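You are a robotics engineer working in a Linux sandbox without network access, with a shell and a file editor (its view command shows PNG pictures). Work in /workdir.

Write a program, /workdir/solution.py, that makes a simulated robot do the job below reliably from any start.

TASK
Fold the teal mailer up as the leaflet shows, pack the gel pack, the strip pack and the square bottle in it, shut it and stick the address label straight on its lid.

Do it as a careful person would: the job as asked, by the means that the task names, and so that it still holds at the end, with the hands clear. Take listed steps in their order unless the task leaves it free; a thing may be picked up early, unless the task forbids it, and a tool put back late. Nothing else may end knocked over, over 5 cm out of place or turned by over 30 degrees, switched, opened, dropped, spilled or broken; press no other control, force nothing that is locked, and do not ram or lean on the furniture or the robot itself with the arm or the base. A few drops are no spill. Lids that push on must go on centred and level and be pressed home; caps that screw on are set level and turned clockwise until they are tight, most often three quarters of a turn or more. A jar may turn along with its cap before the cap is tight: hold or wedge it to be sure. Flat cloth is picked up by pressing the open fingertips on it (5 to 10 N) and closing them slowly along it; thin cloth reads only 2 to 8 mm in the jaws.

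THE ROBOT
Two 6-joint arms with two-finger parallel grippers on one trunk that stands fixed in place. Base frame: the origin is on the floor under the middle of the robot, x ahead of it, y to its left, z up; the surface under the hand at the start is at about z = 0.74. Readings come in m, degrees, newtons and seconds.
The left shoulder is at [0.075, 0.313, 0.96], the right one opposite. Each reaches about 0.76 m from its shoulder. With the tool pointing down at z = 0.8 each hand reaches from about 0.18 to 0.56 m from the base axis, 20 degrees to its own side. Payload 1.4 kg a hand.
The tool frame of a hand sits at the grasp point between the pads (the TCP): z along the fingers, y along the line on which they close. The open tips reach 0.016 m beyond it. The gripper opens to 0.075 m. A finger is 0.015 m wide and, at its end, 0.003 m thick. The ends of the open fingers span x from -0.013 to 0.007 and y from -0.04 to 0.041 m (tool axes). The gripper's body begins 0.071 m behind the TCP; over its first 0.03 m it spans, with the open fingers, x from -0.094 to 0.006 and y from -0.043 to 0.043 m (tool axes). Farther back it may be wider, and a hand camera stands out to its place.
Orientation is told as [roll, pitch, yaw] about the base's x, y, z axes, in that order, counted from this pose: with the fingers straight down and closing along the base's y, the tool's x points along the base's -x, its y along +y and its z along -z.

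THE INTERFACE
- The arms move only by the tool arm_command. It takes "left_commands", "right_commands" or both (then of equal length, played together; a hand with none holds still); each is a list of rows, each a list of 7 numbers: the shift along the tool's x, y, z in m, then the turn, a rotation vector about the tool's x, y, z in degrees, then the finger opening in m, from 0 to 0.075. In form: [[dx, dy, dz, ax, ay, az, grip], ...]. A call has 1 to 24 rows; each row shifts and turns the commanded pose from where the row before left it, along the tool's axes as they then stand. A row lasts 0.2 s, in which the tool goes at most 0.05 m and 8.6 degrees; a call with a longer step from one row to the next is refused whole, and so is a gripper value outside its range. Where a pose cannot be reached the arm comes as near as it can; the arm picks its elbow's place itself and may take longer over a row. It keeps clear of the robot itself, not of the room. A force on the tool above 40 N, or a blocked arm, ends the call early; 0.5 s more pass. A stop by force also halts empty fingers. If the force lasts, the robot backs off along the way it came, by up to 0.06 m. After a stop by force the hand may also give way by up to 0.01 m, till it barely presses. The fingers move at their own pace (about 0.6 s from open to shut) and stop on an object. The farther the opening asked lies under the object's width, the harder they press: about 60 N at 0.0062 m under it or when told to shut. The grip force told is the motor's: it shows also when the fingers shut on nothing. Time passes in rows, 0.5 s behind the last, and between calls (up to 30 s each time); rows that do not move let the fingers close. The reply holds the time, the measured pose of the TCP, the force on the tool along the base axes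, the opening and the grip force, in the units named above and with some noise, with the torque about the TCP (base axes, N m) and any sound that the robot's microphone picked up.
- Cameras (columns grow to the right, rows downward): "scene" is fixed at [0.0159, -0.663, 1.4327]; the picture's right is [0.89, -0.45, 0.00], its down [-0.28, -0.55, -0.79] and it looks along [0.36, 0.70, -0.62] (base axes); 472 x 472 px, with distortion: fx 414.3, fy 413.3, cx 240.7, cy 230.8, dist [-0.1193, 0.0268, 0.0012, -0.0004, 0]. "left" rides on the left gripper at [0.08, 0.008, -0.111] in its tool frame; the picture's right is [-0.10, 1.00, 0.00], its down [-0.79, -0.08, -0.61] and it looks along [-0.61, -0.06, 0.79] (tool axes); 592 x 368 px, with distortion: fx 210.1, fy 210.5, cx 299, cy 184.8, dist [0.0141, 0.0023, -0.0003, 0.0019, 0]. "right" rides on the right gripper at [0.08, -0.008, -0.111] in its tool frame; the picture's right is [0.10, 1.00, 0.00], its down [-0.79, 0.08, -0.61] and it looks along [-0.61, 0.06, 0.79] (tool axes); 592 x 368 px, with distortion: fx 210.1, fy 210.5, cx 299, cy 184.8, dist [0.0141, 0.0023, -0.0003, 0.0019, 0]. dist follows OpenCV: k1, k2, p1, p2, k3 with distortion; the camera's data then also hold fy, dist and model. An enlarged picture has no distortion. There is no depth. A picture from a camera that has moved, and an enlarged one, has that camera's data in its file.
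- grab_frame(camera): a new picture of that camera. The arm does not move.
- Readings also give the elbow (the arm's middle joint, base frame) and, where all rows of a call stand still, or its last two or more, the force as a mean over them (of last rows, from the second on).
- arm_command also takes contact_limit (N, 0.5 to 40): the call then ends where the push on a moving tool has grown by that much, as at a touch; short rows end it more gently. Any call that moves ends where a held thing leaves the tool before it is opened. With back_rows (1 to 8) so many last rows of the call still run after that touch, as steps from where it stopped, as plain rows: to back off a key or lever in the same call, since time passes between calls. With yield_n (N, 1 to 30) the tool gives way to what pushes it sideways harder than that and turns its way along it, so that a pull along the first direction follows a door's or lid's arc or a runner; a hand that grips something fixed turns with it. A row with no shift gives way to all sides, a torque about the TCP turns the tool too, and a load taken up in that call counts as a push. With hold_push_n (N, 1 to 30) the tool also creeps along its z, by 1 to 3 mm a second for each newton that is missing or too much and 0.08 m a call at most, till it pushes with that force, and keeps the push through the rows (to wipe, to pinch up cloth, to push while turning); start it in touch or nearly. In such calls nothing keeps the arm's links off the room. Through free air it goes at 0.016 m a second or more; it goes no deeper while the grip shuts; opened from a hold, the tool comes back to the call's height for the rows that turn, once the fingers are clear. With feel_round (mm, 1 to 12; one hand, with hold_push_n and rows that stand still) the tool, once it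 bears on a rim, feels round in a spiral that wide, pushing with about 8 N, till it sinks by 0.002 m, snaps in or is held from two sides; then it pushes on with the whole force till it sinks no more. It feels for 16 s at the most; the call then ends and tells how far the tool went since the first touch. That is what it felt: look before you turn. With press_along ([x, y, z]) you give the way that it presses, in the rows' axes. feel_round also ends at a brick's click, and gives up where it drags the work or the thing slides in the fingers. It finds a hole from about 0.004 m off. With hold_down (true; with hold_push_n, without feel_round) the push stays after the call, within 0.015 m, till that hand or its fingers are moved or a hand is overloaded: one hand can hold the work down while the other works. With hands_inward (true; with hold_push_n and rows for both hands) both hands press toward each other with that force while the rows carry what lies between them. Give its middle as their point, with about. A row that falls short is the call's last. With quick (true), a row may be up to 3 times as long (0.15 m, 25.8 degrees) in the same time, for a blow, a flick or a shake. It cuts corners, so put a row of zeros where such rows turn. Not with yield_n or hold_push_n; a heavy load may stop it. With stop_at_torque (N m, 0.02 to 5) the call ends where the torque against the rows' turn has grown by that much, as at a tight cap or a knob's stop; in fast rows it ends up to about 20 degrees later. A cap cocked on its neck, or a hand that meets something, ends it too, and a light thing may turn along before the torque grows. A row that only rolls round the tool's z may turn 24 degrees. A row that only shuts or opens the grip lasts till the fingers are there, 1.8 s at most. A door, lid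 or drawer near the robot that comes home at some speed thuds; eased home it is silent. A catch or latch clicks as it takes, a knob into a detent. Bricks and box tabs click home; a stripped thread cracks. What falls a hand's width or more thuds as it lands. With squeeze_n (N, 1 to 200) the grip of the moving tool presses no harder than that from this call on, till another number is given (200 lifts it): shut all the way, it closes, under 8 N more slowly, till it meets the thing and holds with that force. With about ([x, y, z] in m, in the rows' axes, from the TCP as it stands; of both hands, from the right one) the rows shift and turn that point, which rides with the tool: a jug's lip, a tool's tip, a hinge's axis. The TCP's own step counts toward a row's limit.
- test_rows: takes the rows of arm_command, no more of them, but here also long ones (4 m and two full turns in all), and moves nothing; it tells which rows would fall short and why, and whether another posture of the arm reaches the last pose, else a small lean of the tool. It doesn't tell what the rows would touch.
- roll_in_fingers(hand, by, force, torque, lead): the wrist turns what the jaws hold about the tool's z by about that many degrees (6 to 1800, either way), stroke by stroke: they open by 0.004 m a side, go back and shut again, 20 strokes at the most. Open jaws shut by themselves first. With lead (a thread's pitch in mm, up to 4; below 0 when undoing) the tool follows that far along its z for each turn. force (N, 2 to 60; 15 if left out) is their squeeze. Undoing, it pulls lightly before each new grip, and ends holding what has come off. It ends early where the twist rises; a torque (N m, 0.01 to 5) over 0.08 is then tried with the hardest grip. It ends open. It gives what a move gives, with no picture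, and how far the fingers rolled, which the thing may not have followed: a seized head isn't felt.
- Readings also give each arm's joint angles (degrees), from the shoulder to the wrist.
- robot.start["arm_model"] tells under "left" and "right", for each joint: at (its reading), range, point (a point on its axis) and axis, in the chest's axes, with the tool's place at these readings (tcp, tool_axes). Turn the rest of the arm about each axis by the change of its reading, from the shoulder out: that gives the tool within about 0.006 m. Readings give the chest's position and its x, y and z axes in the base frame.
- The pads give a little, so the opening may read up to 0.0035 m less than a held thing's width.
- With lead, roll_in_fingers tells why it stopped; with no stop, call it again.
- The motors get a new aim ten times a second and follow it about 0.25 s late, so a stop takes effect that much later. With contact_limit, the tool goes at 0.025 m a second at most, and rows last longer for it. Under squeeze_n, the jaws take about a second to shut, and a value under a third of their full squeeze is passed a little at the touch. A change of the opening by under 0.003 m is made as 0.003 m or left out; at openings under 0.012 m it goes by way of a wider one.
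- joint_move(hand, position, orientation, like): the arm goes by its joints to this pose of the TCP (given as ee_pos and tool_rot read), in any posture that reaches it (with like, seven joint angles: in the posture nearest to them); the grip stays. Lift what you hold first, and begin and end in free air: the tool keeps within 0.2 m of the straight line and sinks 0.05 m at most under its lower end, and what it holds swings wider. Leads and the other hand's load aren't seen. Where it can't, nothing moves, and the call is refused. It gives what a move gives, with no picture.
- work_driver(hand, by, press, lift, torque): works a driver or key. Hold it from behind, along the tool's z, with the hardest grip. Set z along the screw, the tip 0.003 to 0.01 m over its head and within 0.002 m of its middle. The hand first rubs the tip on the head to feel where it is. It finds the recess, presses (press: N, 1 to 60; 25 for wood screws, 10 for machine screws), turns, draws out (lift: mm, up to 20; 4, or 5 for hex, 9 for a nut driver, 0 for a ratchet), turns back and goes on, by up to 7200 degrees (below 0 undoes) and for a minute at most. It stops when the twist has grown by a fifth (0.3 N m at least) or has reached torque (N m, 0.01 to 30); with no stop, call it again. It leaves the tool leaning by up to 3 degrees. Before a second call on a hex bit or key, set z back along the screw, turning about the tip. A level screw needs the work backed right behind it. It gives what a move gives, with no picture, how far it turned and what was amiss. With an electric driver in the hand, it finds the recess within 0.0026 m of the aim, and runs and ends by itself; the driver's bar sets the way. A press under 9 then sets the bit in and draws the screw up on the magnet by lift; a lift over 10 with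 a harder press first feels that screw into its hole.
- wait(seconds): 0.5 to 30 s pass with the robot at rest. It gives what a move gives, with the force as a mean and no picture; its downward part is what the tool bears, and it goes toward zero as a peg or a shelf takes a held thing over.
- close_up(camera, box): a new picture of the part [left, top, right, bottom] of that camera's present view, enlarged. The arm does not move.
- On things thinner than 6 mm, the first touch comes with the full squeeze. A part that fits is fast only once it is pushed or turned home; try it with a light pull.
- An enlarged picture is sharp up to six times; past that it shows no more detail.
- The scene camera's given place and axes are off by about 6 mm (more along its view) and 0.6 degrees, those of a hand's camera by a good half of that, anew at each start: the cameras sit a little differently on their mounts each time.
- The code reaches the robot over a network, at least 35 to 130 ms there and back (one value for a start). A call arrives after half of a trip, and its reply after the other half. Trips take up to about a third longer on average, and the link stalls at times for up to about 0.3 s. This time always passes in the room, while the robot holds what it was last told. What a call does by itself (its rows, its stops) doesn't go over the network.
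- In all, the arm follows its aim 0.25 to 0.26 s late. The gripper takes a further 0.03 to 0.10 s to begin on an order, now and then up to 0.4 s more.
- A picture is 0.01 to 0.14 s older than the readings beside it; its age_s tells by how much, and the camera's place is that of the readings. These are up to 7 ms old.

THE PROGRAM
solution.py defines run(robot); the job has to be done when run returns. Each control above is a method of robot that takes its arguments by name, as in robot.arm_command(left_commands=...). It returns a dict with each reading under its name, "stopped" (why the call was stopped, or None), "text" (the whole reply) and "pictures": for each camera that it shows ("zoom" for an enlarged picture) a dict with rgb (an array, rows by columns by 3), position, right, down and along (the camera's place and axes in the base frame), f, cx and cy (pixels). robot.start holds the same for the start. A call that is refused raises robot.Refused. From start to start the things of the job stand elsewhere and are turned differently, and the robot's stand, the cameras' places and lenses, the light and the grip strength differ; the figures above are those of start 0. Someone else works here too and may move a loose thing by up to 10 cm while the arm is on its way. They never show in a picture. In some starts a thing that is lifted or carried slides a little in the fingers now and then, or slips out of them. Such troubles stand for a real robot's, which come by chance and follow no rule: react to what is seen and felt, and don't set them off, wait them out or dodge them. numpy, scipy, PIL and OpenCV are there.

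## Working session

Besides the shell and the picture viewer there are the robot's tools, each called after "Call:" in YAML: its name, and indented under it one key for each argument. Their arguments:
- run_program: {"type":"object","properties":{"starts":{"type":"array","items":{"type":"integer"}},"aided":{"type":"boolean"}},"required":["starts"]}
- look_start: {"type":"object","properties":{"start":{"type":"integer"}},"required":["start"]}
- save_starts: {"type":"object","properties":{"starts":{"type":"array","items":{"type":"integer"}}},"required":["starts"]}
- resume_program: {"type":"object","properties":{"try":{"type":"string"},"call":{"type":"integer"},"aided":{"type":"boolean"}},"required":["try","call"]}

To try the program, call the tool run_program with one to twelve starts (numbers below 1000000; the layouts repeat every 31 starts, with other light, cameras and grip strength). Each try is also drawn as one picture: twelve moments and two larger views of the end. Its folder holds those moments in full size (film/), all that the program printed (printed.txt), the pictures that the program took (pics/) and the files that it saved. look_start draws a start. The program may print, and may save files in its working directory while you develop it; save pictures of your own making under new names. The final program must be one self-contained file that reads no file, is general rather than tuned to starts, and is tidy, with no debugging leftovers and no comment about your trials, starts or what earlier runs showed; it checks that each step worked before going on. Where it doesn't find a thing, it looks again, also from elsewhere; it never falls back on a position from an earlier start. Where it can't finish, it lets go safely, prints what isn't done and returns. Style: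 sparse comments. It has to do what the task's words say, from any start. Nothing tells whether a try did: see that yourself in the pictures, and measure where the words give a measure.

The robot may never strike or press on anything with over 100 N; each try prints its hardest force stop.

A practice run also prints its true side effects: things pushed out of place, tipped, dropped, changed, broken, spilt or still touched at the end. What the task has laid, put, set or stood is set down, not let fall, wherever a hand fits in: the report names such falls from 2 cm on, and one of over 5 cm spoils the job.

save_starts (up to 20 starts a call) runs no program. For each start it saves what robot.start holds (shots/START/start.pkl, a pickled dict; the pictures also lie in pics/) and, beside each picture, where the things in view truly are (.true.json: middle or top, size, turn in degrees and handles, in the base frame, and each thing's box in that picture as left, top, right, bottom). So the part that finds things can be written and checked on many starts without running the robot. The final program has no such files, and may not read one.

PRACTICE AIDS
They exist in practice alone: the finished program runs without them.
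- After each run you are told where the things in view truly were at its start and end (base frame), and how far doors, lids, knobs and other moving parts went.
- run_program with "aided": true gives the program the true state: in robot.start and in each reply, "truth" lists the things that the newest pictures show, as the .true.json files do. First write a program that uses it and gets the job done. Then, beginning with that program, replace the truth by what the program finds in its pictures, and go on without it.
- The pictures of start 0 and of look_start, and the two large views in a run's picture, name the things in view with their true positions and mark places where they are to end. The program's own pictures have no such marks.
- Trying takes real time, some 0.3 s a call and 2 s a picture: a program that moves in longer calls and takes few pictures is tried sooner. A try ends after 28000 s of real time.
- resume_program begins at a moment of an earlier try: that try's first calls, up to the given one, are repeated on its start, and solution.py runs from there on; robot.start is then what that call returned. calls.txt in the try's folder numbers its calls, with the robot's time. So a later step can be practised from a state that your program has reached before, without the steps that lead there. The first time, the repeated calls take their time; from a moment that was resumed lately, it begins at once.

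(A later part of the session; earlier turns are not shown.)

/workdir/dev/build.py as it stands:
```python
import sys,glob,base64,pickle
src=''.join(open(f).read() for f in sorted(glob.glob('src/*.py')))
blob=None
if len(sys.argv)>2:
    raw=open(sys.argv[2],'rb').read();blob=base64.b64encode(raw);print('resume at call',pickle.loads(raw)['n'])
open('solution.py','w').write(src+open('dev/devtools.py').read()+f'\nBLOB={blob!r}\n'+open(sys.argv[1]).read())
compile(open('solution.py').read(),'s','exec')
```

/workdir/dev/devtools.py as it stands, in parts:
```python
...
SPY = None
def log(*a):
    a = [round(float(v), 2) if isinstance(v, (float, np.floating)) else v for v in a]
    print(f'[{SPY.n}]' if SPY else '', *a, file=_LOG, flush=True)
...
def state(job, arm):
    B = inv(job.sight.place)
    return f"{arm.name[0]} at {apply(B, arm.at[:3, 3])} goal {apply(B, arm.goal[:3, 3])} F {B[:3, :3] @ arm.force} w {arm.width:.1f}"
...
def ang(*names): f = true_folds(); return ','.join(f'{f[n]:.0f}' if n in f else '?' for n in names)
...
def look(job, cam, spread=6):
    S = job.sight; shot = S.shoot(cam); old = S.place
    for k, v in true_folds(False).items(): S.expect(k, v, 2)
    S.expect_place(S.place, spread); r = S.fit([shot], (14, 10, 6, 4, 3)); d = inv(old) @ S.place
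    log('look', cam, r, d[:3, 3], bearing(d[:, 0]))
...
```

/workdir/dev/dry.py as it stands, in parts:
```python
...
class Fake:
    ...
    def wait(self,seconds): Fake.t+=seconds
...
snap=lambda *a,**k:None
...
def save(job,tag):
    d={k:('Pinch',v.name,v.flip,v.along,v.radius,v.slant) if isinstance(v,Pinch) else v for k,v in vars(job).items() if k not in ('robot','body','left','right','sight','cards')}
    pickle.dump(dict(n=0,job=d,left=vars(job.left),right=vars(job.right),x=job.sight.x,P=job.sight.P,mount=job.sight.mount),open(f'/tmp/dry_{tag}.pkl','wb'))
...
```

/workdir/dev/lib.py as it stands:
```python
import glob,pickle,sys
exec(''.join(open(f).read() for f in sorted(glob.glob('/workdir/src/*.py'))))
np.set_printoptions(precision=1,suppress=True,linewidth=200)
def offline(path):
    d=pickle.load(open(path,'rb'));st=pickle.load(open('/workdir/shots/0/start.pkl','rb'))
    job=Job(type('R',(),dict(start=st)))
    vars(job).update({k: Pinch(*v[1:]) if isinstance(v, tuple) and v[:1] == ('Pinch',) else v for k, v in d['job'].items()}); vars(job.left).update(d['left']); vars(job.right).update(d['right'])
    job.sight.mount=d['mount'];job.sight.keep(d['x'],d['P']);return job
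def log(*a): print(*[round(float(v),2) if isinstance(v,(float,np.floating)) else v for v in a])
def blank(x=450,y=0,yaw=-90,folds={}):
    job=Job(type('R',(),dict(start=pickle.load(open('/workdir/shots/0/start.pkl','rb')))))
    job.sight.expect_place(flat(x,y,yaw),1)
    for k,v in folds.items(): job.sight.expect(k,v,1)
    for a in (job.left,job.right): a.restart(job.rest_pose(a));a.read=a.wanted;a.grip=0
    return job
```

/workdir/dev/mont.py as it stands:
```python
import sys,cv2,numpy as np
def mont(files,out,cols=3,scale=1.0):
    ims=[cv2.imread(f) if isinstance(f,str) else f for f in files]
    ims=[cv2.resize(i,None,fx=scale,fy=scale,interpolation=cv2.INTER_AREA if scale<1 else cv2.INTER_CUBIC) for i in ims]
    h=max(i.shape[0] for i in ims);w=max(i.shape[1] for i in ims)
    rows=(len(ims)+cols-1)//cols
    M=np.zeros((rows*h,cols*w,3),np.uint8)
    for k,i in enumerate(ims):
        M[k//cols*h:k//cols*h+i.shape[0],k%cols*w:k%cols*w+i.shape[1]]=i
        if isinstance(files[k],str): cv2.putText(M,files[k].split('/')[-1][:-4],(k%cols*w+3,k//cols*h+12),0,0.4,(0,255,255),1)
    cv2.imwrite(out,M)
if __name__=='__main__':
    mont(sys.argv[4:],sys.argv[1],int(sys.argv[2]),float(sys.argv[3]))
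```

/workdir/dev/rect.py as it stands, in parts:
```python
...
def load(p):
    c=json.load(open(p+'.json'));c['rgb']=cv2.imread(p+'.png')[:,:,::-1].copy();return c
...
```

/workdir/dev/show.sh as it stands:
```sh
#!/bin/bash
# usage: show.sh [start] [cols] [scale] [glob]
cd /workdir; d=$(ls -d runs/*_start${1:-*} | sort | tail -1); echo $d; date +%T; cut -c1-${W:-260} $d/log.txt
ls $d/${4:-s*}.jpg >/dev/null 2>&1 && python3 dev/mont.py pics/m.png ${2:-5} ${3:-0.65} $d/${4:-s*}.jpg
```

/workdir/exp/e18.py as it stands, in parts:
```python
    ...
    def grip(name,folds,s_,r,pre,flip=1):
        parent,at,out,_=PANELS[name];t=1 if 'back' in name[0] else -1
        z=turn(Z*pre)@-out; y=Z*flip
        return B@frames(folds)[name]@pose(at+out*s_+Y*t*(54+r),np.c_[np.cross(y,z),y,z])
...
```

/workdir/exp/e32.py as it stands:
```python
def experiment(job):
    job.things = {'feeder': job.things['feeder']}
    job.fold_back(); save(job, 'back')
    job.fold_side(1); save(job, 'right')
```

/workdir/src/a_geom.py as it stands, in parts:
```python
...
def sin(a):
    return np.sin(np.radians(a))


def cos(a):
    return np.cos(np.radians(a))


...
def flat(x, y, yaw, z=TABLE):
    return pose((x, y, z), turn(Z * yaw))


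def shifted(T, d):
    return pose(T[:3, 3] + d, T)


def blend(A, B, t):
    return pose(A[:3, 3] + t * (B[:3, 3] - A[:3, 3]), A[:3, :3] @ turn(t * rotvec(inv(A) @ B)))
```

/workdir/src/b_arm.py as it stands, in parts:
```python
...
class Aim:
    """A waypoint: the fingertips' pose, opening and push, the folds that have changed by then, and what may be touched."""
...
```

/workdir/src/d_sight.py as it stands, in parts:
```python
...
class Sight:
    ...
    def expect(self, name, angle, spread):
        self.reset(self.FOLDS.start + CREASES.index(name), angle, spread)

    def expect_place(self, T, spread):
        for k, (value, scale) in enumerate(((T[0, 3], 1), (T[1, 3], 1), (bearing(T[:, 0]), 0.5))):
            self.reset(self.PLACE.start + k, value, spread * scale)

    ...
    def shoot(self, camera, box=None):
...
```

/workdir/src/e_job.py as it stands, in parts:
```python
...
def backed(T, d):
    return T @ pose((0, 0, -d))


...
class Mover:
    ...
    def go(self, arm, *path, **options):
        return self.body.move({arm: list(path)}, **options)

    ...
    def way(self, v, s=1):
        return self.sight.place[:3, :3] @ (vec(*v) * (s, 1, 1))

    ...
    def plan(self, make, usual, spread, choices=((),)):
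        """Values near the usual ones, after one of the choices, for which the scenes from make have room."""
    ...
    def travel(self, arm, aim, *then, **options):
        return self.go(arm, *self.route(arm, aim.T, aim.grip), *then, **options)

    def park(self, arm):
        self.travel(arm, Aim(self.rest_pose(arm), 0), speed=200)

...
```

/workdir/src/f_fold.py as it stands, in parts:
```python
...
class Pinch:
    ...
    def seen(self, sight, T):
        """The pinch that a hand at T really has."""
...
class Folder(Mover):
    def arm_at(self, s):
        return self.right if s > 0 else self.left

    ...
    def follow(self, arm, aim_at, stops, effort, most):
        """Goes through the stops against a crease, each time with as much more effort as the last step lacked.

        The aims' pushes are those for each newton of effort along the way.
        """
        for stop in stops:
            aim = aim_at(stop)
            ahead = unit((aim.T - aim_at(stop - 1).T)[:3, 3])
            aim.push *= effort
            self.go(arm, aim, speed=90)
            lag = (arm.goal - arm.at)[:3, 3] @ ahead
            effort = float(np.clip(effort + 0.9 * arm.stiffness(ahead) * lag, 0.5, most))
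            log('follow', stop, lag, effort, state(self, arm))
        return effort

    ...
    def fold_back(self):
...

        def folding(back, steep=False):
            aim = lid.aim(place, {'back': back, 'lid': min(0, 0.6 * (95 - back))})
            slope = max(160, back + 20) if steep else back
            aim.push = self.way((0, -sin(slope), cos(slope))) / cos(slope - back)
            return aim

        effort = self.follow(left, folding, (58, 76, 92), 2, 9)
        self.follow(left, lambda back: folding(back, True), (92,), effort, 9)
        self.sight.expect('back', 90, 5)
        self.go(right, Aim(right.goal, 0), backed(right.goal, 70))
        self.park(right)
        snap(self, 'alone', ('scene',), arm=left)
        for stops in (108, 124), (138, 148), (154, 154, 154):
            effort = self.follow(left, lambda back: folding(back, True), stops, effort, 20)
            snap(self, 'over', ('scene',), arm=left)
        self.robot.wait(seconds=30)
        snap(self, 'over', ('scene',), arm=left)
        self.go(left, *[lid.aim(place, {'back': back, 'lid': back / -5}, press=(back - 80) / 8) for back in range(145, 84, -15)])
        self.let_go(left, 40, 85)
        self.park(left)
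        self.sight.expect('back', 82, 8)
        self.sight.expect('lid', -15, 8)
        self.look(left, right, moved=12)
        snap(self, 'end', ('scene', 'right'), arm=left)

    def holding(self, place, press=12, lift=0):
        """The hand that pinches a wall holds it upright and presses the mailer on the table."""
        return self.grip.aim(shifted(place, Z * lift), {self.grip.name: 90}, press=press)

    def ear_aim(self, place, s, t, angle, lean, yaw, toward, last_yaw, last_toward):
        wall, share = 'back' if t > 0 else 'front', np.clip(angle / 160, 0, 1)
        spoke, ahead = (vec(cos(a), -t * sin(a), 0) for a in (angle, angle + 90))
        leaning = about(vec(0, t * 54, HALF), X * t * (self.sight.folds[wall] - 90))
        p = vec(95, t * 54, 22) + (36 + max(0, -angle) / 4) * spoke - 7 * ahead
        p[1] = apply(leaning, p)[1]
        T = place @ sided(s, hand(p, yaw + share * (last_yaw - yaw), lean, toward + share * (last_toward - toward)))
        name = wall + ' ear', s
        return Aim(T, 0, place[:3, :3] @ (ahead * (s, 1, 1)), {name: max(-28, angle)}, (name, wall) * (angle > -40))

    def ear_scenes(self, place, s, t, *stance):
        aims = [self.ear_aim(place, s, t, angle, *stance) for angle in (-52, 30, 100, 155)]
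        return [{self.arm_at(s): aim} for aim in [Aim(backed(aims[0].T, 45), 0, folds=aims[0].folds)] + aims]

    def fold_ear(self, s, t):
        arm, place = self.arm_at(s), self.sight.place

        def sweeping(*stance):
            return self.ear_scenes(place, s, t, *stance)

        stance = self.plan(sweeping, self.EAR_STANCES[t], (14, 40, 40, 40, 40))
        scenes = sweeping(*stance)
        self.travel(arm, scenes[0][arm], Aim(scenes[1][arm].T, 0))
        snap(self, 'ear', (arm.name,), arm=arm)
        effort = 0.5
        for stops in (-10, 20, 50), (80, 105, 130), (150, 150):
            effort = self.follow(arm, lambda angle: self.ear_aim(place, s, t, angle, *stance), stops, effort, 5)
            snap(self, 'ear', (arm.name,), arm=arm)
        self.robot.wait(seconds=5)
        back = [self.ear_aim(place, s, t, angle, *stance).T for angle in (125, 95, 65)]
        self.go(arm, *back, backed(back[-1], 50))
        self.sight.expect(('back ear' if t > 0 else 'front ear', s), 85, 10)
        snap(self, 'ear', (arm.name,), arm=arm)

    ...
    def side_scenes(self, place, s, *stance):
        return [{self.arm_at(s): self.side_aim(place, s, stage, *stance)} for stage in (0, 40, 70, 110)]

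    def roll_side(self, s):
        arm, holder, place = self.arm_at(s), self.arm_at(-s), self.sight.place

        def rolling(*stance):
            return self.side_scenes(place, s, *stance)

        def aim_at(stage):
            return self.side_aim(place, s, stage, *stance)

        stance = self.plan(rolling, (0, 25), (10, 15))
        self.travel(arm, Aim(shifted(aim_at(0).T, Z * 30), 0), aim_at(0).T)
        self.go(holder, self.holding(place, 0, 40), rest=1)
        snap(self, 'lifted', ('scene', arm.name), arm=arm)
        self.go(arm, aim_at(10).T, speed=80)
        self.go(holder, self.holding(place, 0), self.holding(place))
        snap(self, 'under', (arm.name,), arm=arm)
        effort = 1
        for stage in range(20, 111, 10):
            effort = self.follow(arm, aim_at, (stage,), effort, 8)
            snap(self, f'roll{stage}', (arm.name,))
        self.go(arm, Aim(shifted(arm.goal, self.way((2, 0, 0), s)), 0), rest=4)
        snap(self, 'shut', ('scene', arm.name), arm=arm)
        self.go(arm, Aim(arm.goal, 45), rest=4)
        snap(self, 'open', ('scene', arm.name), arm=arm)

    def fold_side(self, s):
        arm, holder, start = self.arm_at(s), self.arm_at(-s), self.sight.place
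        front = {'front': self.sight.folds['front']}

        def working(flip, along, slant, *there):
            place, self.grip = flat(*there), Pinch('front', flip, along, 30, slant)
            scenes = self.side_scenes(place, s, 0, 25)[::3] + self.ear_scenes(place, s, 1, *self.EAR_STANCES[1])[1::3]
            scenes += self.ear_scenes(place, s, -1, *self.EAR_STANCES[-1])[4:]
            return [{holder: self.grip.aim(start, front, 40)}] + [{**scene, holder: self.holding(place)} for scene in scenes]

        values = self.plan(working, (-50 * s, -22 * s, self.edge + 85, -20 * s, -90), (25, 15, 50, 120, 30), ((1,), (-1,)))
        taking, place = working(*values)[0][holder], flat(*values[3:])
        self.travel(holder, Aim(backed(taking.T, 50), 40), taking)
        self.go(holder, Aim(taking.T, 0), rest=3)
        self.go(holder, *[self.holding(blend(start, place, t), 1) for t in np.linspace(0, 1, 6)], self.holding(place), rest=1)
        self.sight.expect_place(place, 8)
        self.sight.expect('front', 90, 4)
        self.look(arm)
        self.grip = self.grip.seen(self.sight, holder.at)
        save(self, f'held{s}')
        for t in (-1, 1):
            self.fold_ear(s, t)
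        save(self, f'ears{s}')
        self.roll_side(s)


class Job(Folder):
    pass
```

```bash
cd /workdir && W=170 dev/show.sh 6 7 0.45 | grep -v "follow -10\|follow 20\|follow 50 \|follow 58\|follow 76"
```

```text
runs/052_start6
23:29:56
[1] plan lifting [ -1.  45.  10. -68. 459. -43. -45.] [ 6.  8. 20.  2. 18. 50.] 1.43 1l.casing:wL=2 2l.casing:wL=2
[1] plan holding [ 0. 48. -2.  7. 20. 89.] [ 30.  12. 136.   2.   6.  50.] 1.52 0l.casing:wL=2 1l.casing:wL=2
[14] down [0.449, -0.047, 0.76] -45.0 t19 wL=1 front=88 lid=-2 feR=-24 back=-1 | l at [-71.4 135.2  58.1] goal [-72.  132.1  54.9] F [-0.6 -0.2  0.6] w 2.1
[16] held [0.445, -0.046, 0.743] -44.0 t1 wL=1 front=88 oR=1 lid=11 feR=-24 back=29 | l at [-74.6 122.1  48.8] goal [-72.  119.9  56.8] F [-0.1 -1.   0.8] w 2.1
[19] follow 92 -0.9 2.46 l at [-71.3  50.   91.5] goal [-72.   51.   87.5] F [ 1.2 -2.  -0.9] w 2.2
[20] follow 92 -2.05 2.15 l at [-72.3  48.9  89. ] goal [-72.   51.   87.5] F [ 4.2 -1.4 -9. ] w 2.1
[23] alone [0.444, -0.047, 0.742] -45.0 t0 lid=10 back=82 feL=-30 front=88 | l at [-71.9  48.5  89.2] goal [-72.   51.   87.5] F [ 4.  -1.4 -9. ] w 2.1
[24] follow 108 0.2 2.49 l at [-71.4  29.6  90.1] goal [-72.   31.1  84.2] F [ 4.3 -0.3 -7.2] w 2.1
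[25] follow 124 5.9 3.26 l at [-68.   13.4  88.2] goal [-72.   13.6  76.4] F [ 2.2 -0.7 -5. ] w 2.1
[26] over [0.446, -0.053, 0.744] -45.0 t1 lid=5 oL=1 back=103 feL=-30 front=88 | l at [-68.   13.4  88.2] goal [-72.   13.6  76.4] F [ 2.2 -0.7 -5. ] w 2.1
[27] follow 138 10.3 4.55 l at [-65.9  -1.5  83.1] goal [-72.    0.3  66.2] F [ 4.9  0.  -6.9] w 2.1
[28] follow 148 11.52 5.96 l at [-63.6 -12.6  75.7] goal [-72.   -7.6  57.4] F [ 6.6  0.8 -9.3] w 2.2
[29] over [0.448, -0.055, 0.743] -45.0 t1 lid=-6 feL=-30 oL=1 back=125 front=88 | l at [-63.6 -12.6  75.7] goal [-72.   -7.6  57.4] F [ 6.6  0.8 -9.3] w 2.2
[30] follow 154 11.15 7.31 l at [-61.8 -18.8  69.2] goal [-72.  -11.5  51.5] F [ 3.9  0.9 -9.3] w 2.2
[31] follow 154 8.94 8.4 l at [-63.3 -19.5  67. ] goal [-72.  -11.5  51.5] F [  4.9   1.3 -12. ] w 2.2
[32] follow 154 6.42 9.18 l at [-64.4 -20.7  64.8] goal [-72.  -11.5  51.5] F [  3.4   1.3 -12.3] w 2.2
[33] over [0.448, -0.056, 0.742] -46.0 t0 feL=-30 lid=-14 front=88 back=135 | l at [-64.4 -20.7  64.8] goal [-72.  -11.5  51.5] F [  3.4   1.3 -12.3] w 2.2
[35] over [0.449, -0.055, 0.742] -46.0 t0 beL=-1 feL=-30 lid=-14 front=88 back=135 | l at [-64.4 -20.7  64.8] goal [-72.  -11.5  51.5] F [  3.4   1.3 -12.3] w 2.2
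[42] look 0.5 err [ 3.5  3.  -0. ] -0.0 feR=-24(+24) front=88(-3) feL=-30(+31) back=70(+1)
[44] end [0.438, -0.051, 0.741] -46.0 t0 feR=-24 front=88 beL=-1 feL=-30 oR=1 | l at [-346.5  133.8  200.2] goal [-344.5  134.4  200.3] F [-0.   0.4 -0.2] w 0.0
[44] SAVED back
[44] plan working [  1. -53. -25. 444.  36. -81.] [ 6. 14. 80. 13.  6. 19.] 0.2 
[49] look 0.58 err [ 1.   4.9 -0. ] -0.2 feR=-24(+24) front=90(+1) feL=-30(+31) back=70(+1)
[49] SAVED held1
[49] plan sweeping [ 28.   0. 160.   0. 150.] [ 11.  32. 120.  50.  15.  20.] 0.0 
[52] ear [0.435, 0.027, 0.742] -82.0 t1 feR=-24 feL=-30 front=90 oL=1 oR=1 beL=-1 back=70 | r at [121.3 -99.4  20.7] goal [119.7 -96.5  22. ] F [-2.2  1.  -2.8] w 0.0
[56] ear [0.436, 0.029, 0.742] -81.0 t0 feR=40 oR=1 feL=-30 front=90 oL=1 beR=-1 beL=-1 | r at [123.  -35.2  20.5] goal [123.5 -30.5  22. ] F [-1.3  1.3 -1.6] w 0.0
[57] follow 80 0.43 1.26 r at [107.7 -21.5  21. ] goal [108.1 -19.3  22. ] F [-2.1  1.2 -1.7] w 0.0
[58] follow 105 -1.27 0.99 r at [ 91.2 -18.1  21.5] goal [ 92.4 -17.   22. ] F [-1.8  0.4 -1.1] w 0.0
[59] follow 130 -0.52 0.9 r at [ 77.4 -23.   19.6] goal [ 77.2 -21.5  22. ] F [-1.6  0.3 -1.5] w 0.0
[60] ear [0.435, 0.029, 0.742] -81.0 t0 feR=125 feL=-30 oR=1 front=90 beR=-1 oL=1 back=70 | r at [ 77.4 -23.   19.6] goal [ 77.2 -21.5  22. ] F [-1.6  0.3 -1.5] w 0.0
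[61] follow 150 6.85 1.83 r at [ 73.9 -26.1  19.7] goal [ 67.3 -29.5  22. ] F [-3.1 -0.1 -2.2] w 0.0
[62] follow 150 4.51 2.45 r at [ 72.9 -28.4  19.9] goal [ 67.3 -29.5  22. ] F [-3.2 -1.4 -1.2] w 0.0
[63] ear [0.434, 0.028, 0.742] -82.0 t0 feR=137 feL=-30 oR=1 front=90 oL=1 beR=-1 back=70 | r at [ 72.9 -28.4  19.9] goal [ 67.3 -29.5  22. ] F [-3.2 -1.4 -1.2] w 0.0
[66] ear [0.434, 0.028, 0.742] -82.0 t0 feL=-30 front=90 feR=80 oR=1 oL=1 beR=-1 beL=-1 | r at [137.  -36.3  64.2] goal [138.  -33.5  66.1] F [ 1.9 -1.3  2.8] w 0.0
[66] plan sweeping [ 38.   0. 180.   0. 145.] [  9.  12. 240.  12.   6.  38.] 0.0 
[68] ear [0.434, 0.028, 0.742] -82.0 t0 beR=-1 feL=-30 front=90 oL=1 oR=1 beL=-1 | r at [118.8  99.9  19.2] goal [119.7 101.3  22. ] F [-0.3 -0.4  0.3] w 0.0
[72] ear [0.434, 0.028, 0.742] -82.0 t0 beR=27 feL=-30 front=90 feR=80 oL=1 | r at [124.5  40.8  21.2] goal [123.5  39.   22. ] F [-1.2 -0.6 -1.1] w 0.0
[73] follow 80 5.62 1.91 r at [112.1  33.9  20.5] goal [108.1  28.5  22. ] F [-2.1 -0.7 -0.7] w 0.0
[74] follow 105 -0.49 1.79 r at [92.  27.8 20.9] goal [92.4 26.3 22. ] F [-2.   0.4 -0.4] w 0.0
[75] follow 130 -2.84 1.09 r at [74.3 31.1 22. ] goal [77.2 30.5 22. ] F [-0.8  0.8 -0.3] w 0.0
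[76] ear [0.434, 0.029, 0.742] -82.0 t0 beR=133 feL=-30 feR=80 front=90 back=71 oL=1 | r at [74.3 31.1 22. ] goal [77.2 30.5 22. ] F [-0.8  0.8 -0.3] w 0.0
[77] follow 150 -1.42 0.8 r at [66.6 39.3 22.5] goal [67.3 38.1 22. ] F [-1.   1.3 -1. ] w 0.0
[78] follow 150 -0.16 0.76 r at [67.2 38.1 21.5] goal [67.3 38.1 22. ] F [-0.7  0.7 -0.8] w 0.0
[79] ear [0.434, 0.029, 0.742] -82.0 t0 beR=148 feL=-30 front=90 feR=80 back=69 oL=1 | r at [67.2 38.1 21.5] goal [67.3 38.1 22. ] F [-0.7  0.7 -0.8] w 0.0
[82] ear [0.434, 0.029, 0.742] -82.0 t0 feL=-30 front=90 beR=86 feR=80 oL=1 | r at [147.7  22.9  57.7] goal [146.4  25.2  61.4] F [ 0.6 -0.4  1.3] w 0.0
[82] SAVED ears1
[82] plan rolling [ 0. 25.] [ 30.  39. 140.   5.  26.  29.] 0.3 0r.casing:feeder=5
[86] lifted [0.428, 0.032, 0.761] -81.0 t20 feL=-30 front=70 oL=1 oR=1 beL=-1 back=69 | r at [232.   -0.5  13.4] goal [232.   0.  12.] F [ 0.2 -0.3 -0.5] w 0.0
[89] under [0.429, 0.036, 0.742] -81.0 t0 iR=3 feL=-30 tR=3 front=91 oL=1 oR=5 feR=80 beL=-1 beR=86 | r at [202.2   1.2   4.7] goal [198.   0.   9.] F [-1.2 -0.2  0.7] w 
[91] roll20 [0.429, 0.036, 0.742] -81.0 t0 iR=9 feL=-30 tR=9 front=91 oL=1 oR=6 feR=80 beR=86 beL=-1 | 
[92] follow 30 -1.52 3.15 r at [156.   -1.   45.9] goal [160.   0.  48.] F [-2.  -0.8  1.2] w 0.0
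[93] roll30 [0.429, 0.036, 0.741] -81.0 t0 iR=22 tR=31 feL=-30 front=90 oR=18 feR=80 oL=1 beR=86 | 
[94] follow 40 -3.54 2.6 r at [142.5  -1.5  58. ] goal [147.3  -0.   58. ] F [-2.3  0.2  0.1] w 39.9
[95] roll40 [0.429, 0.036, 0.741] -81.0 t0 iR=21 tR=49 feL=-30 oR=42 front=90 feR=86 beR=86 oL=1 | 
[97] roll50 [0.429, 0.036, 0.741] -81.0 t0 tR=43 iR=17 feL=-30 oR=74 front=90 feR=88 beR=86 oL=1 | 
[98] follow 60 -4.85 0.5 r at [99.9  0.2 66.3] goal [104.7   0.   61.4] F [-0.6  0.9 -3. ] w 62.5
[99] roll60 [0.429, 0.036, 0.741] -81.0 t0 tR=40 iR=16 oR=88 feL=-30 feR=89 beR=89 front=90 oL=1 | 
[100] follow 70 5.21 1.49 r at [85.8  2.  61.3] goal [81.1  0.  57.4] F [-2.3  1.2 -4.8] w 62.4
[101] roll70 [0.429, 0.036, 0.741] -81.0 t0 tR=56 iR=20 oR=90 feL=-30 feR=90 beR=98 front=90 oL=1 | 
[102] follow 80 10.32 3.63 r at [80.6  3.6 54.8] goal [81.9  0.  44.5] F [-1.   1.8 -7. ] w 53.4
[103] roll80 [0.429, 0.036, 0.741] -81.0 t0 tR=60 iR=39 oR=90 feR=90 beR=100 feL=-30 front=90 oL=1 | 
[104] follow 90 9.55 5.35 r at [72.2  5.  38.3] goal [85.5 -0.  31.6] F [ 2.   0.2 -5.3] w 39.1
[105] roll90 [0.429, 0.036, 0.741] -81.0 t0 iR=83 tR=47 oR=89 feR=89 beR=92 feL=-30 front=90 oL=1 back=69 | 
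[106] follow 100 19.01 8.0 r at [76.   4.2 36.8] goal [91. -0. 24.] F [ 1.9  1.9 -9.9] w 26.7
[107] roll100 [0.429, 0.036, 0.741] -81.0 t0 tR=40 iR=104 oR=89 feR=89 beR=89 feL=-30 front=90 oL=1 back=69 | 
[108] follow 110 19.3 8.0 r at [79.6  4.6 35.9] goal [93. -0. 22.] F [  1.5   2.9 -15.2] w 24.3
[109] roll110 [0.429, 0.036, 0.741] -81.0 t0 tR=36 iR=111 oR=89 feR=90 beR=89 feL=-30 front=90 oL=1 back=69 | 
[112] shut [0.429, 0.036, 0.741] -81.0 t0 tR=35 iR=114 oR=90 feR=90 beR=89 feL=-30 front=90 oL=1 back=69 | r at [79.8  6.2 37.1] goal [95. -0. 22.] F [ 1.9  2.6 -6.7] w 2
[115] open [0.429, 0.036, 0.741] -81.0 t0 tR=36 iR=104 oR=89 feR=89 beR=89 feL=-30 front=90 oL=1 back=69 | r at [80.9  7.4 34.3] goal [95. -0. 22.] F [ 2.4  0.7 -4.5] w 4
[115] SAVED right
[115] real 345.94 cpu 12.14
```

View /workdir/pics/m.png

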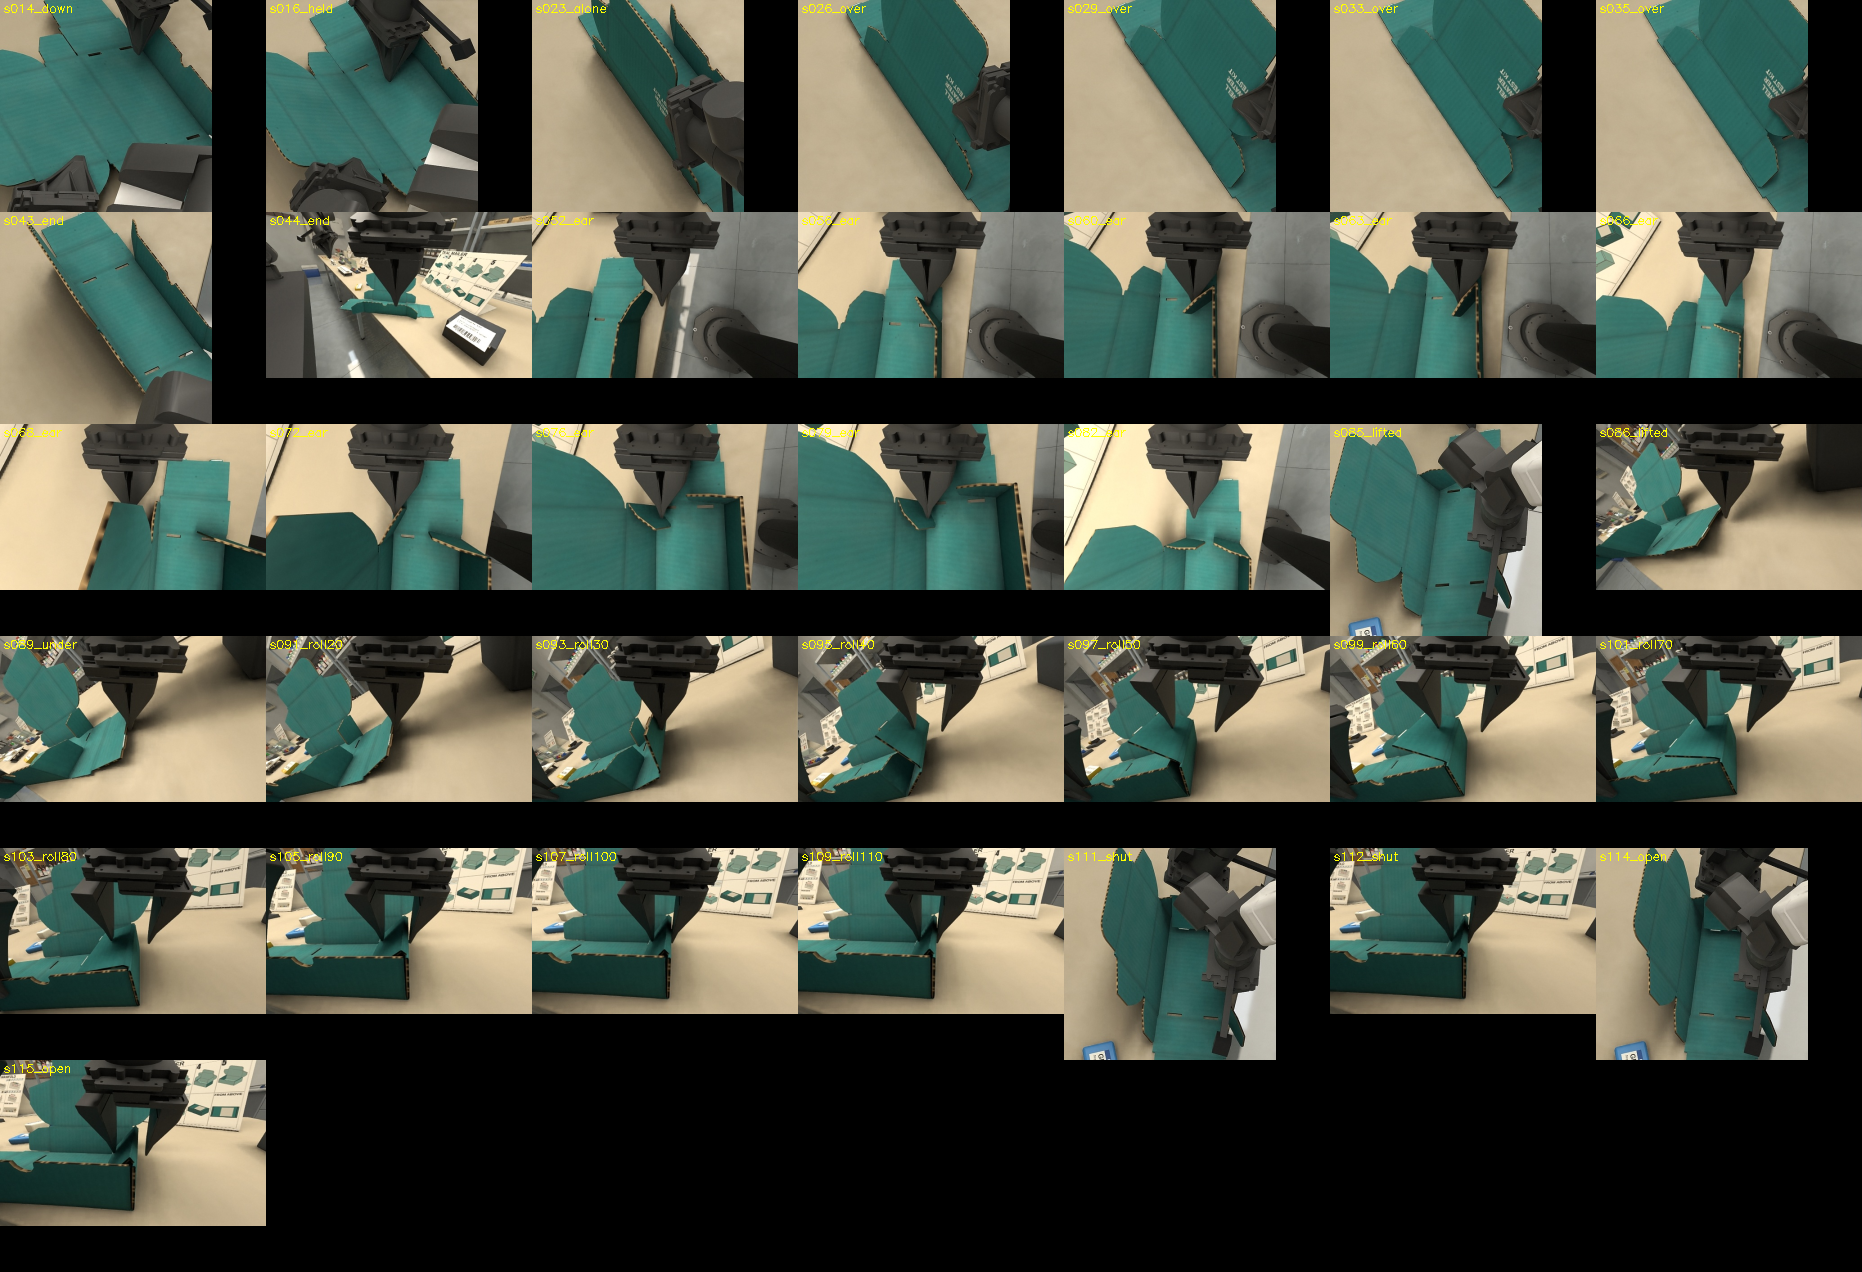

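```bash
cd /workdir && cat > exp/e33.py <<'EOF'
def experiment(job):
    s, t = 1, -1; arm, place = job.right, job.sight.place; stance = job.EAR_STANCES[t]
    aim = lambda a: job.ear_aim(place, s, t, a, *stance)
    scenes = job.ear_scenes(place, s, t, *stance)
    job.travel(arm, scenes[0][arm], Aim(scenes[1][arm].T, 0))
    def see(tag): job.sight.shoot('right'); log(tag, ang(('front ear', 1)), round(SPY.last['clock']))
    def push(first=False):
        job.go(arm, *[Aim(aim(a).T, 0, aim(a).push * 1.2) for a in ((-10, 20, 50, 80, 100, 115) if first else (70, 95, 115))], rest=1)
    def back(): job.go(arm, aim(80).T, aim(40).T, rest=1)
    push(True); see('over'); back(); see('rest')
    for T in (1, 1, 1):
        push(); back()
    see('rest after cycles')
    for n in (1, 2, 4):
        push()
        for _ in range(n): job.robot.wait(seconds=30)
        see('over'); back(); see(f'rest {n*30}')
    for _ in range(2): job.robot.wait(seconds=30)
    see('later')
EOF
python3 dev/build.py exp/e33.py runs/052_start6/state_held1.pkl
```

```text
resume at call 91
```

Call:
resume_program:
  try: "052_start6"
  call: 91
  aided: true

```text
start 6: the program ran to its end; ended at 503 s after 36 calls; force stops 0; side effects: wj mailer front is still touched; picture: runs/053_start6/film.png
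truly, at the start (base frame, m): teal mailer middle [0.43, -0.059, 0.741], turned -93.0 degrees; gel pack middle [0.517, 0.254, 0.748], turned 119.0 degrees; teal mailer inside top [0.434, -0.059, 0.743], turned -93.0 degrees; strip pack middle [0.413, 0.264, 0.748], turned 61.0 degrees; square bottle middle [0.606, 0.359, 0.755], turned 9.0 degrees; address label middle [0.503, -0.371, 0.815], turned -95.0 degrees; teal mailer right front ear middle [0.343, -0.173, 0.741], turned to -0.0 degrees (shut 90.0, open 0.0); teal mailer front wall middle [0.348, -0.055, 0.741], turned to -0.0 degrees (shut 90.0, open 0.0); teal mailer right outer wall middle [0.424, -0.186, 0.741], turned to -0.0 degrees (shut 90.0, open 0.0); teal mailer right wall top middle [0.422, -0.218, 0.741], turned to 0.0 degrees (shut 90.0, open 0.0); teal mailer right inner wall middle [0.421, -0.25, 0.741], turned to 0.0 degrees (shut 90.0, open 0.0); teal mailer left front ear middle [0.354, 0.064, 0.741], turned to -0.0 degrees (shut 90.0, open 0.0); teal mailer right back ear middle [0.506, -0.181, 0.741], turned to 0.0 degrees (shut 90.0, open 0.0); teal mailer back wall middle [0.513, -0.063, 0.741], turned to -0.0 degrees (shut 90.0, open 0.0); teal mailer left outer wall middle [0.436, 0.069, 0.741], turned to -0.0 degrees (shut 90.0, open 0.0); teal mailer left wall top middle [0.438, 0.101, 0.741], turned to 0.0 degrees (shut 90.0, open 0.0)
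truly, at the end (base frame, m): teal mailer middle [0.434, 0.031, 0.742], turned -82.0 degrees; gel pack middle [0.517, 0.254, 0.748], turned 119.0 degrees; teal mailer inside top [0.438, 0.031, 0.743], turned -82.0 degrees; strip pack middle [0.429, 0.299, 0.748], turned 86.0 degrees; square bottle middle [0.606, 0.359, 0.755], turned 9.0 degrees; address label middle [0.503, -0.371, 0.815], turned -95.0 degrees; teal mailer right front ear middle [0.417, -0.077, 0.769], turned to 66.2 degrees (shut 90.0, open 0.0); teal mailer right outer wall middle [0.453, -0.095, 0.742], turned to 0.5 degrees (shut 90.0, open 0.0); teal mailer left front ear middle [0.352, 0.135, 0.769], turned to -30.4 degrees (shut 90.0, open 0.0); teal mailer right wall top middle [0.457, -0.127, 0.742], turned to 0.0 degrees (shut 90.0, open 0.0); teal mailer front wall middle [0.381, 0.023, 0.77], turned to 90.0 degrees (shut 90.0, open 0.0); teal mailer right inner wall middle [0.462, -0.159, 0.742], turned to -0.0 degrees (shut 90.0, open 0.0); teal mailer left outer wall middle [0.416, 0.157, 0.742], turned to 0.6 degrees (shut 90.0, open 0.0); teal mailer right back ear middle [0.515, -0.077, 0.767], turned to -1.0 degrees (shut 90.0, open 0.0); teal mailer left wall top middle [0.411, 0.189, 0.742], turned to 0.0 degrees (shut 90.0, open 0.0); teal mailer left back ear middle [0.48, 0.157, 0.767], turned to -1.1 degrees (shut 90.0, open 0.0)
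truly, parts that move: teal mailer right front ear turns from 90 (shut) to 0 (open) degrees: -0 at the start, -30.5 to 113.5 on the way, 66.2 at the end; teal mailer front wall turns from 90 (shut) to 0 (open) degrees: -0 at the start, -0 to 90 on the way, 90 at the end; teal mailer right outer wall turns from 90 (shut) to 0 (open) degrees: -0 at the start, -0 to 0.9 on the way, 0.5 at the end; teal mailer right wall top turns from 90 (shut) to 0 (open) degrees: 0 at the start, 0 to 0 on the way, 0 at the end; teal mailer right inner wall turns from 90 (shut) to 0 (open) degrees: 0 at the start, 0 to 0 on the way, -0 at the end; teal mailer left front ear turns from 90 (shut) to 0 (open) degrees: -0 at the start, -30.5 to -0 on the way, -30.4 at the end; teal mailer right back ear turns from 90 (shut) to 0 (open) degrees: 0 at the start, -1.1 to 0.2 on the way, -1 at the end; teal mailer back wall turns from 90 (shut) to 0 (open) degrees: -0 at the start, -1.9 to 135.1 on the way, 69.7 at the end
```

```bash
cd /workdir && W=170 dev/show.sh 6
```

```text
runs/053_start6
23:43:48
[5] over 110 211
[7] rest 55 212
[14] rest after cycles 61 220
[17] over 113 252
[19] rest 30 66 253
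[23] over 112 316
[25] rest 60 66 317
[31] over 110 440
[33] rest 120 66 442
[36] later 66 503
[36] real 561.19 cpu 1.7
```

```bash
cd /workdir && cat dev/mont.py dev/top.py; ls shots/0/pics; python3 dev/mont.py pics/m.png 6 0.62 $(for s in 0 1 3 5 7 8 9 11 12 13 14 20 21 22 23 25 26 30; do ls shots/$s/pics/*scene.png; done); python3 -c "
import json
d=json.load(open('shots/5/pics/000_scene.true.json'))
for t in (d if isinstance(d,list) else d['things']):
    if 'mailer' not in t['name']: print(t)
"
```

```text
import sys,cv2,numpy as np
def mont(files,out,cols=3,scale=1.0):
    ims=[cv2.imread(f) if isinstance(f,str) else f for f in files]
    ims=[cv2.resize(i,None,fx=scale,fy=scale,interpolation=cv2.INTER_AREA if scale<1 else cv2.INTER_CUBIC) for i in ims]
    h=max(i.shape[0] for i in ims);w=max(i.shape[1] for i in ims)
    rows=(len(ims)+cols-1)//cols
    M=np.zeros((rows*h,cols*w,3),np.uint8)
    for k,i in enumerate(ims):
        M[k//cols*h:k//cols*h+i.shape[0],k%cols*w:k%cols*w+i.shape[1]]=i
        if isinstance(files[k],str): cv2.putText(M,files[k].split('/')[-1][:-4],(k%cols*w+3,k//cols*h+12),0,0.4,(0,255,255),1)
    cv2.imwrite(out,M)
if __name__=='__main__':
    mont(sys.argv[4:],sys.argv[1],int(sys.argv[2]),float(sys.argv[3]))
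exec(open('dev/lib.py').read())
import json
sys.path.insert(0,'dev');from mont import mont
def top(s,cell=4.0,cam='scene'):
    st=pickle.load(open(f'shots/{s}/start.pkl','rb'));b=Body(type('R',(),dict(start=st)))
    sh=Shot(cam,st['pictures'][cam],b)
    gx,gy=np.meshgrid(np.arange(900,100,-cell),np.arange(600,-600,-cell),indexing='ij')
    uv=sh.project(np.dstack([gx,gy,0*gx+TABLE]));im=(sample(sh.rgb,uv)*sh.within(uv)[...,None])[...,::-1].astype('u1').copy()
    for x in range(200,900,100): cv2.line(im,(0,int((900-x)/cell)),(6,int((900-x)/cell)),(0,0,255),1);cv2.line(im,(147,int((900-x)/cell)),(153,int((900-x)/cell)),(0,0,255),1)
    cv2.putText(im,str(s),(10,14),0,.5,(0,255,255),1);return im
if __name__=='__main__': mont([top(s) for s in range(30)],'pics/m.png',5)
000_left.json
000_left.png
000_left.true.json
000_right.json
000_right.png
000_right.true.json
000_scene.json
000_scene.png
000_scene.true.json
{'name': 'gel pack', 'centre': [0.594, 0.108, 0.751], 'size': [0.09, 0.048, 0.017], 'yaw': 61.0, 'tilt': 3, 'foot_top_z': [0.74, 0.762], 'box': [233, 195, 255, 220]}
{'name': 'strip pack', 'centre': [0.484, 0.29, 0.748], 'size': [0.085, 0.036, 0.017], 'yaw': 140.0, 'tilt': 0, 'foot_top_z': [0.74, 0.757], 'box': [189, 174, 203, 186]}
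{'name': 'square bottle', 'centre': [0.401, 0.182, 0.758], 'size': [0.085, 0.03, 0.03], 'yaw': -91.0, 'tilt': 0, 'foot_top_z': [0.743, 0.773]}
{'name': 'address label', 'centre': [0.555, -0.413, 0.815], 'size': [0.092, 0.092, 0.0], 'yaw': -98.0, 'tilt': 0, 'foot_top_z': [0.814, 0.816], 'box': [287, 323, 345, 369]}
{'name': 'manifold lid', 'centre': [0.343, 0.674, 0.765], 'size': [0.292, 0.078, 0.05], 'yaw': -90.0, 'tilt': 0, 'foot_top_z': [0.74, 0.79], 'box': [96, 92, 134, 146]}
```

View /workdir/pics/m.png

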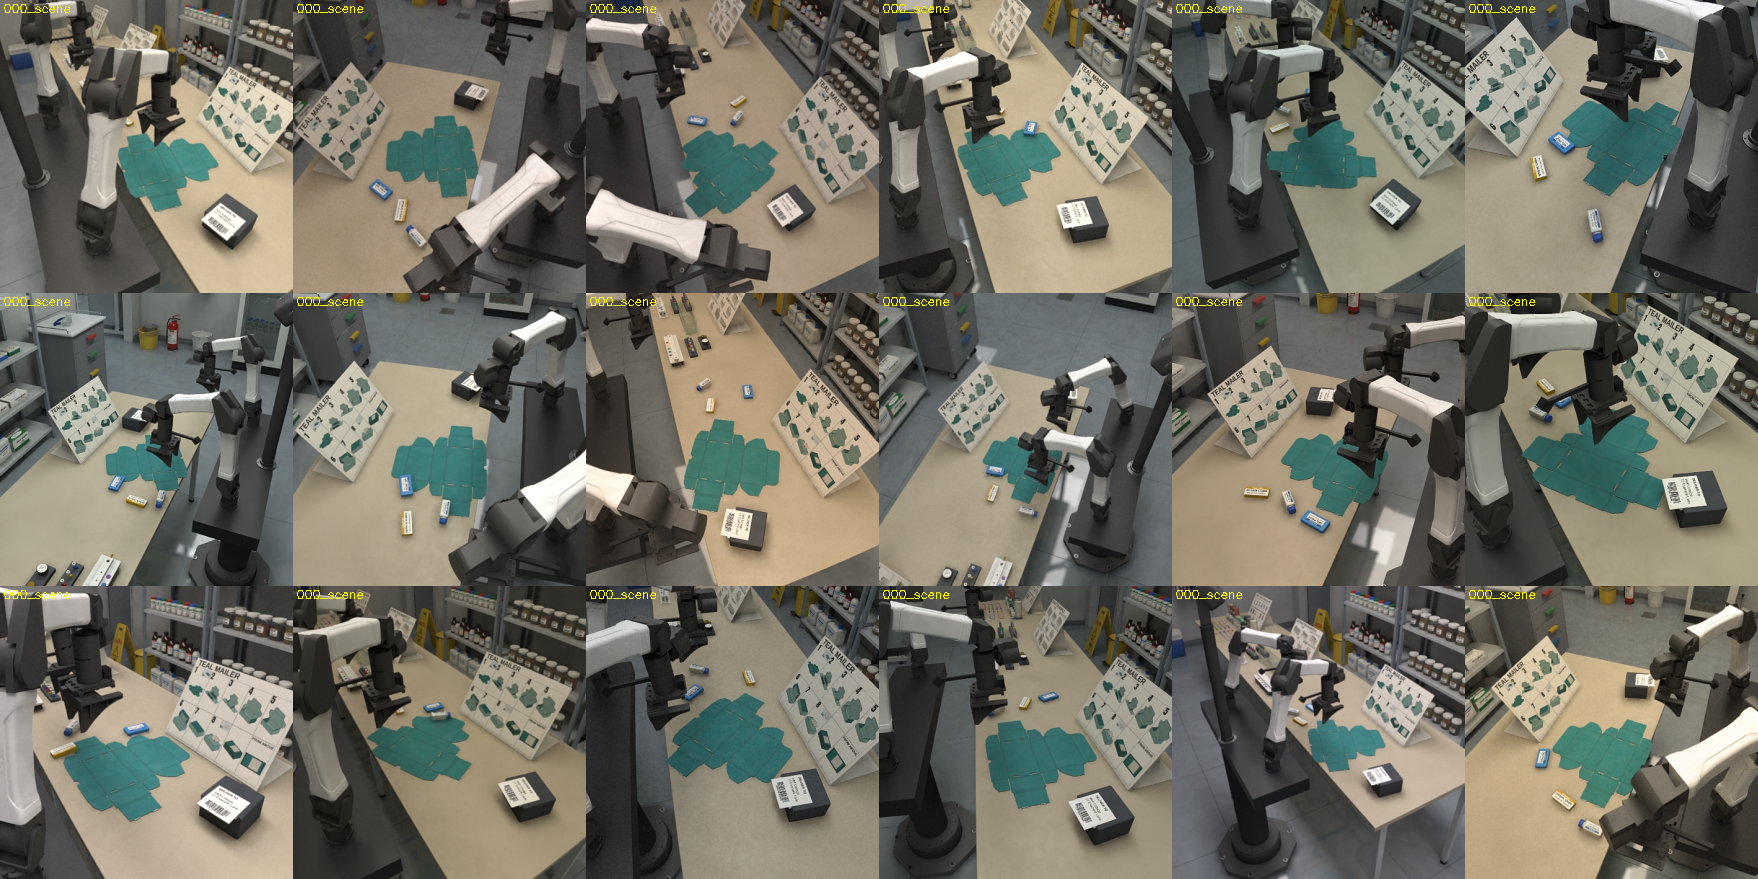

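```bash
cd /workdir && cat > dev/ed.py <<'EOF'
def sub(p,a,b,cnt=1):
    s=open(p).read(); assert a in s,(p,a); open(p,'w').write(s.replace(a,b) if cnt==0 else s.replace(a,b,cnt))
def between(p,a,b,new):
    s=open(p).read(); i=s.index(a); j=s.index(b,i) if b else len(s); open(p,'w').write(s[:i]+new+s[j:])
A,B,M,R,D,E,F=('/workdir/src/'+n+'.py' for n in 'a_geom b_arm c_model c_room d_sight e_job f_fold'.split())
EOF
python3 - <<'EOF'
exec(open('/workdir/dev/ed.py').read())
between(F,"        def folding(back, steep=False):","    def ear_aim",'''        def folding(back, steep=False):
            aim = lid.aim(place, {'back': back, 'lid': min(0, (115 - back) / 3)})
            slope = max(160, back + 20) if steep else back
            aim.push = self.way((0, -sin(slope), cos(slope))) / cos(slope - back)
            return aim

        effort = self.follow(left, folding, (58, 76, 92), 2, 9)
        self.follow(left, lambda back: folding(back, True), (92,), effort, 9)
        self.sight.expect('back', 90, 5)
        self.go(right, Aim(right.goal, 0), backed(right.goal, 70))
        self.park(right)
        self.follow(left, lambda back: folding(back, True), (108, 124, 138, 146, 146), effort, 11)
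        snap(self, 'over', ('scene',), arm=left)
        self.robot.wait(seconds=20)
        self.go(left, *[lid.aim(place, {'back': back}, press=8) for back in range(130, 89, -10)], rest=1)
        self.sight.expect('back', 88, 6)
        self.sight.expect('lid', 0, 5)
        self.look(right, moved=12)
        self.grip = lid.seen(self.sight, left.at)
        log('pinch', self.grip.along, self.grip.radius, self.grip.slant)

    def holding(self, place, press=12, lift=0, back=90):
        """The hand that holds the lid or a finished side wall presses the mailer on the table."""
        folds = {'back': back, 'lid': 0} if self.grip.name == 'lid' else {self.grip.name: 90}
        aim = self.grip.aim(shifted(place, Z * lift), folds)
        aim.push = -press * place[:3, :3] @ (0, cos(back), sin(back))
        return aim

''')
between(F,"    def fold_side(self, s):","class Job(Folder)",'''    def fold_side(self, s):
        arm, holder, start = self.arm_at(s), self.arm_at(-s), self.sight.place
        leaning = 76 if self.grip.name == 'lid' else 90

        def working(pitch, *there):
            place = flat(*there)
            return [{**scene, holder: self.holding(place, back=back)} for back, scenes in (
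                (90, self.side_scenes(place, s, 0, pitch)[::3]),
                (leaning, self.ear_scenes(place, s, 1, *self.EAR_STANCES[1])[1::3])) for scene in scenes]

        place = flat(*self.plan(working, (30, self.edge + 85, -20 * s, -90 + 15 * s), (15, 50, 140, 25))[1:])
        self.go(holder, *[self.holding(blend(start, place, t), 0, 6) for t in np.linspace(0, 1, 6)], rest=1)
        self.go(holder, self.holding(place, 2), self.holding(place), self.holding(place, back=leaning), rest=1)
        self.sight.expect_place(place, 8)
        self.sight.expect('back', leaning, 6)
        self.look(arm, moved=8)
        save(self, f'held{s}')
        for t in (-1, 1):
            self.fold_ear(s, t)
        self.go(holder, self.holding(self.sight.place), rest=1)
        self.sight.expect('back', 90, 4)
        save(self, f'ears{s}')
        self.roll_side(s)


''')
sub(F,"self.plan(rolling, (0, 25), (10, 15))","self.plan(rolling, (0, 30), (12, 15))")
sub(F,"""            snap(self, f'roll{stage}', (arm.name,))""","""            if stage > 40: snap(self, f'roll{stage}', (arm.name,))""")
sub(F,"""        for stops in (-10, 20, 50), (80, 105, 130), (150, 150):
            effort = self.follow(arm, lambda angle: self.ear_aim(place, s, t, angle, *stance), stops, effort, 5)
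            snap(self, 'ear', (arm.name,), arm=arm)
""","""        self.follow(arm, lambda angle: self.ear_aim(place, s, t, angle, *stance), (-10, 25, 60, 95, 125, 150, 150), effort, 5)
        snap(self, 'ear', (arm.name,), arm=arm)
""")
sub(F,"""        snap(self, 'ear', (arm.name,), arm=arm)
        effort = 0.5""","        effort = 1")
sub(F,"log('follow', stop, lag, effort, state(self, arm))","if stop == stops[-1]: log('follow', stop, lag, effort, state(self, arm))")
EOF
python3 dev/dry.py exp/e32.py runs/043_start6/state_front.pkl 2>&1 | tail -20
```

```text
plan lifting [ -1.  45.  10. -68. 459. -43. -45.] [ 6.  8. 20.  2. 18. 50.] 1.43 1l.casing:wL=2 2l.casing:wL=2
plan holding [ 0. 48. -2.  7. 20. 89.] [ 30.  12. 136.   2.   6.  50.] 1.52 0l.casing:wL=2 1l.casing:wL=2
pinch -72.0 28.11 -68.07
plan working [ 34. 433.  32. -78.] [  5.  14. 128.   2.   4.  50.] 2.73 0l.casing:wL=2 1l.casing:wL=2 2l.casing:wL=2 3l.casing:wL=2
plan sweeping [ 28.   0. 160.   0. 150.] [ 13.  32. 123.  30.  13.  50.] 0.0 
plan sweeping [ 37.  -0. 177.   0. 146.] [  7.  14. 238.  12.   7.  50.] 0.0 
plan rolling [ 1. 30.] [ 25.  39. 133.   9.   2.  50.] 0.79 2r.finger:lid=2 3r.finger:lid=2
robot time 135 cpu 15.4
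```

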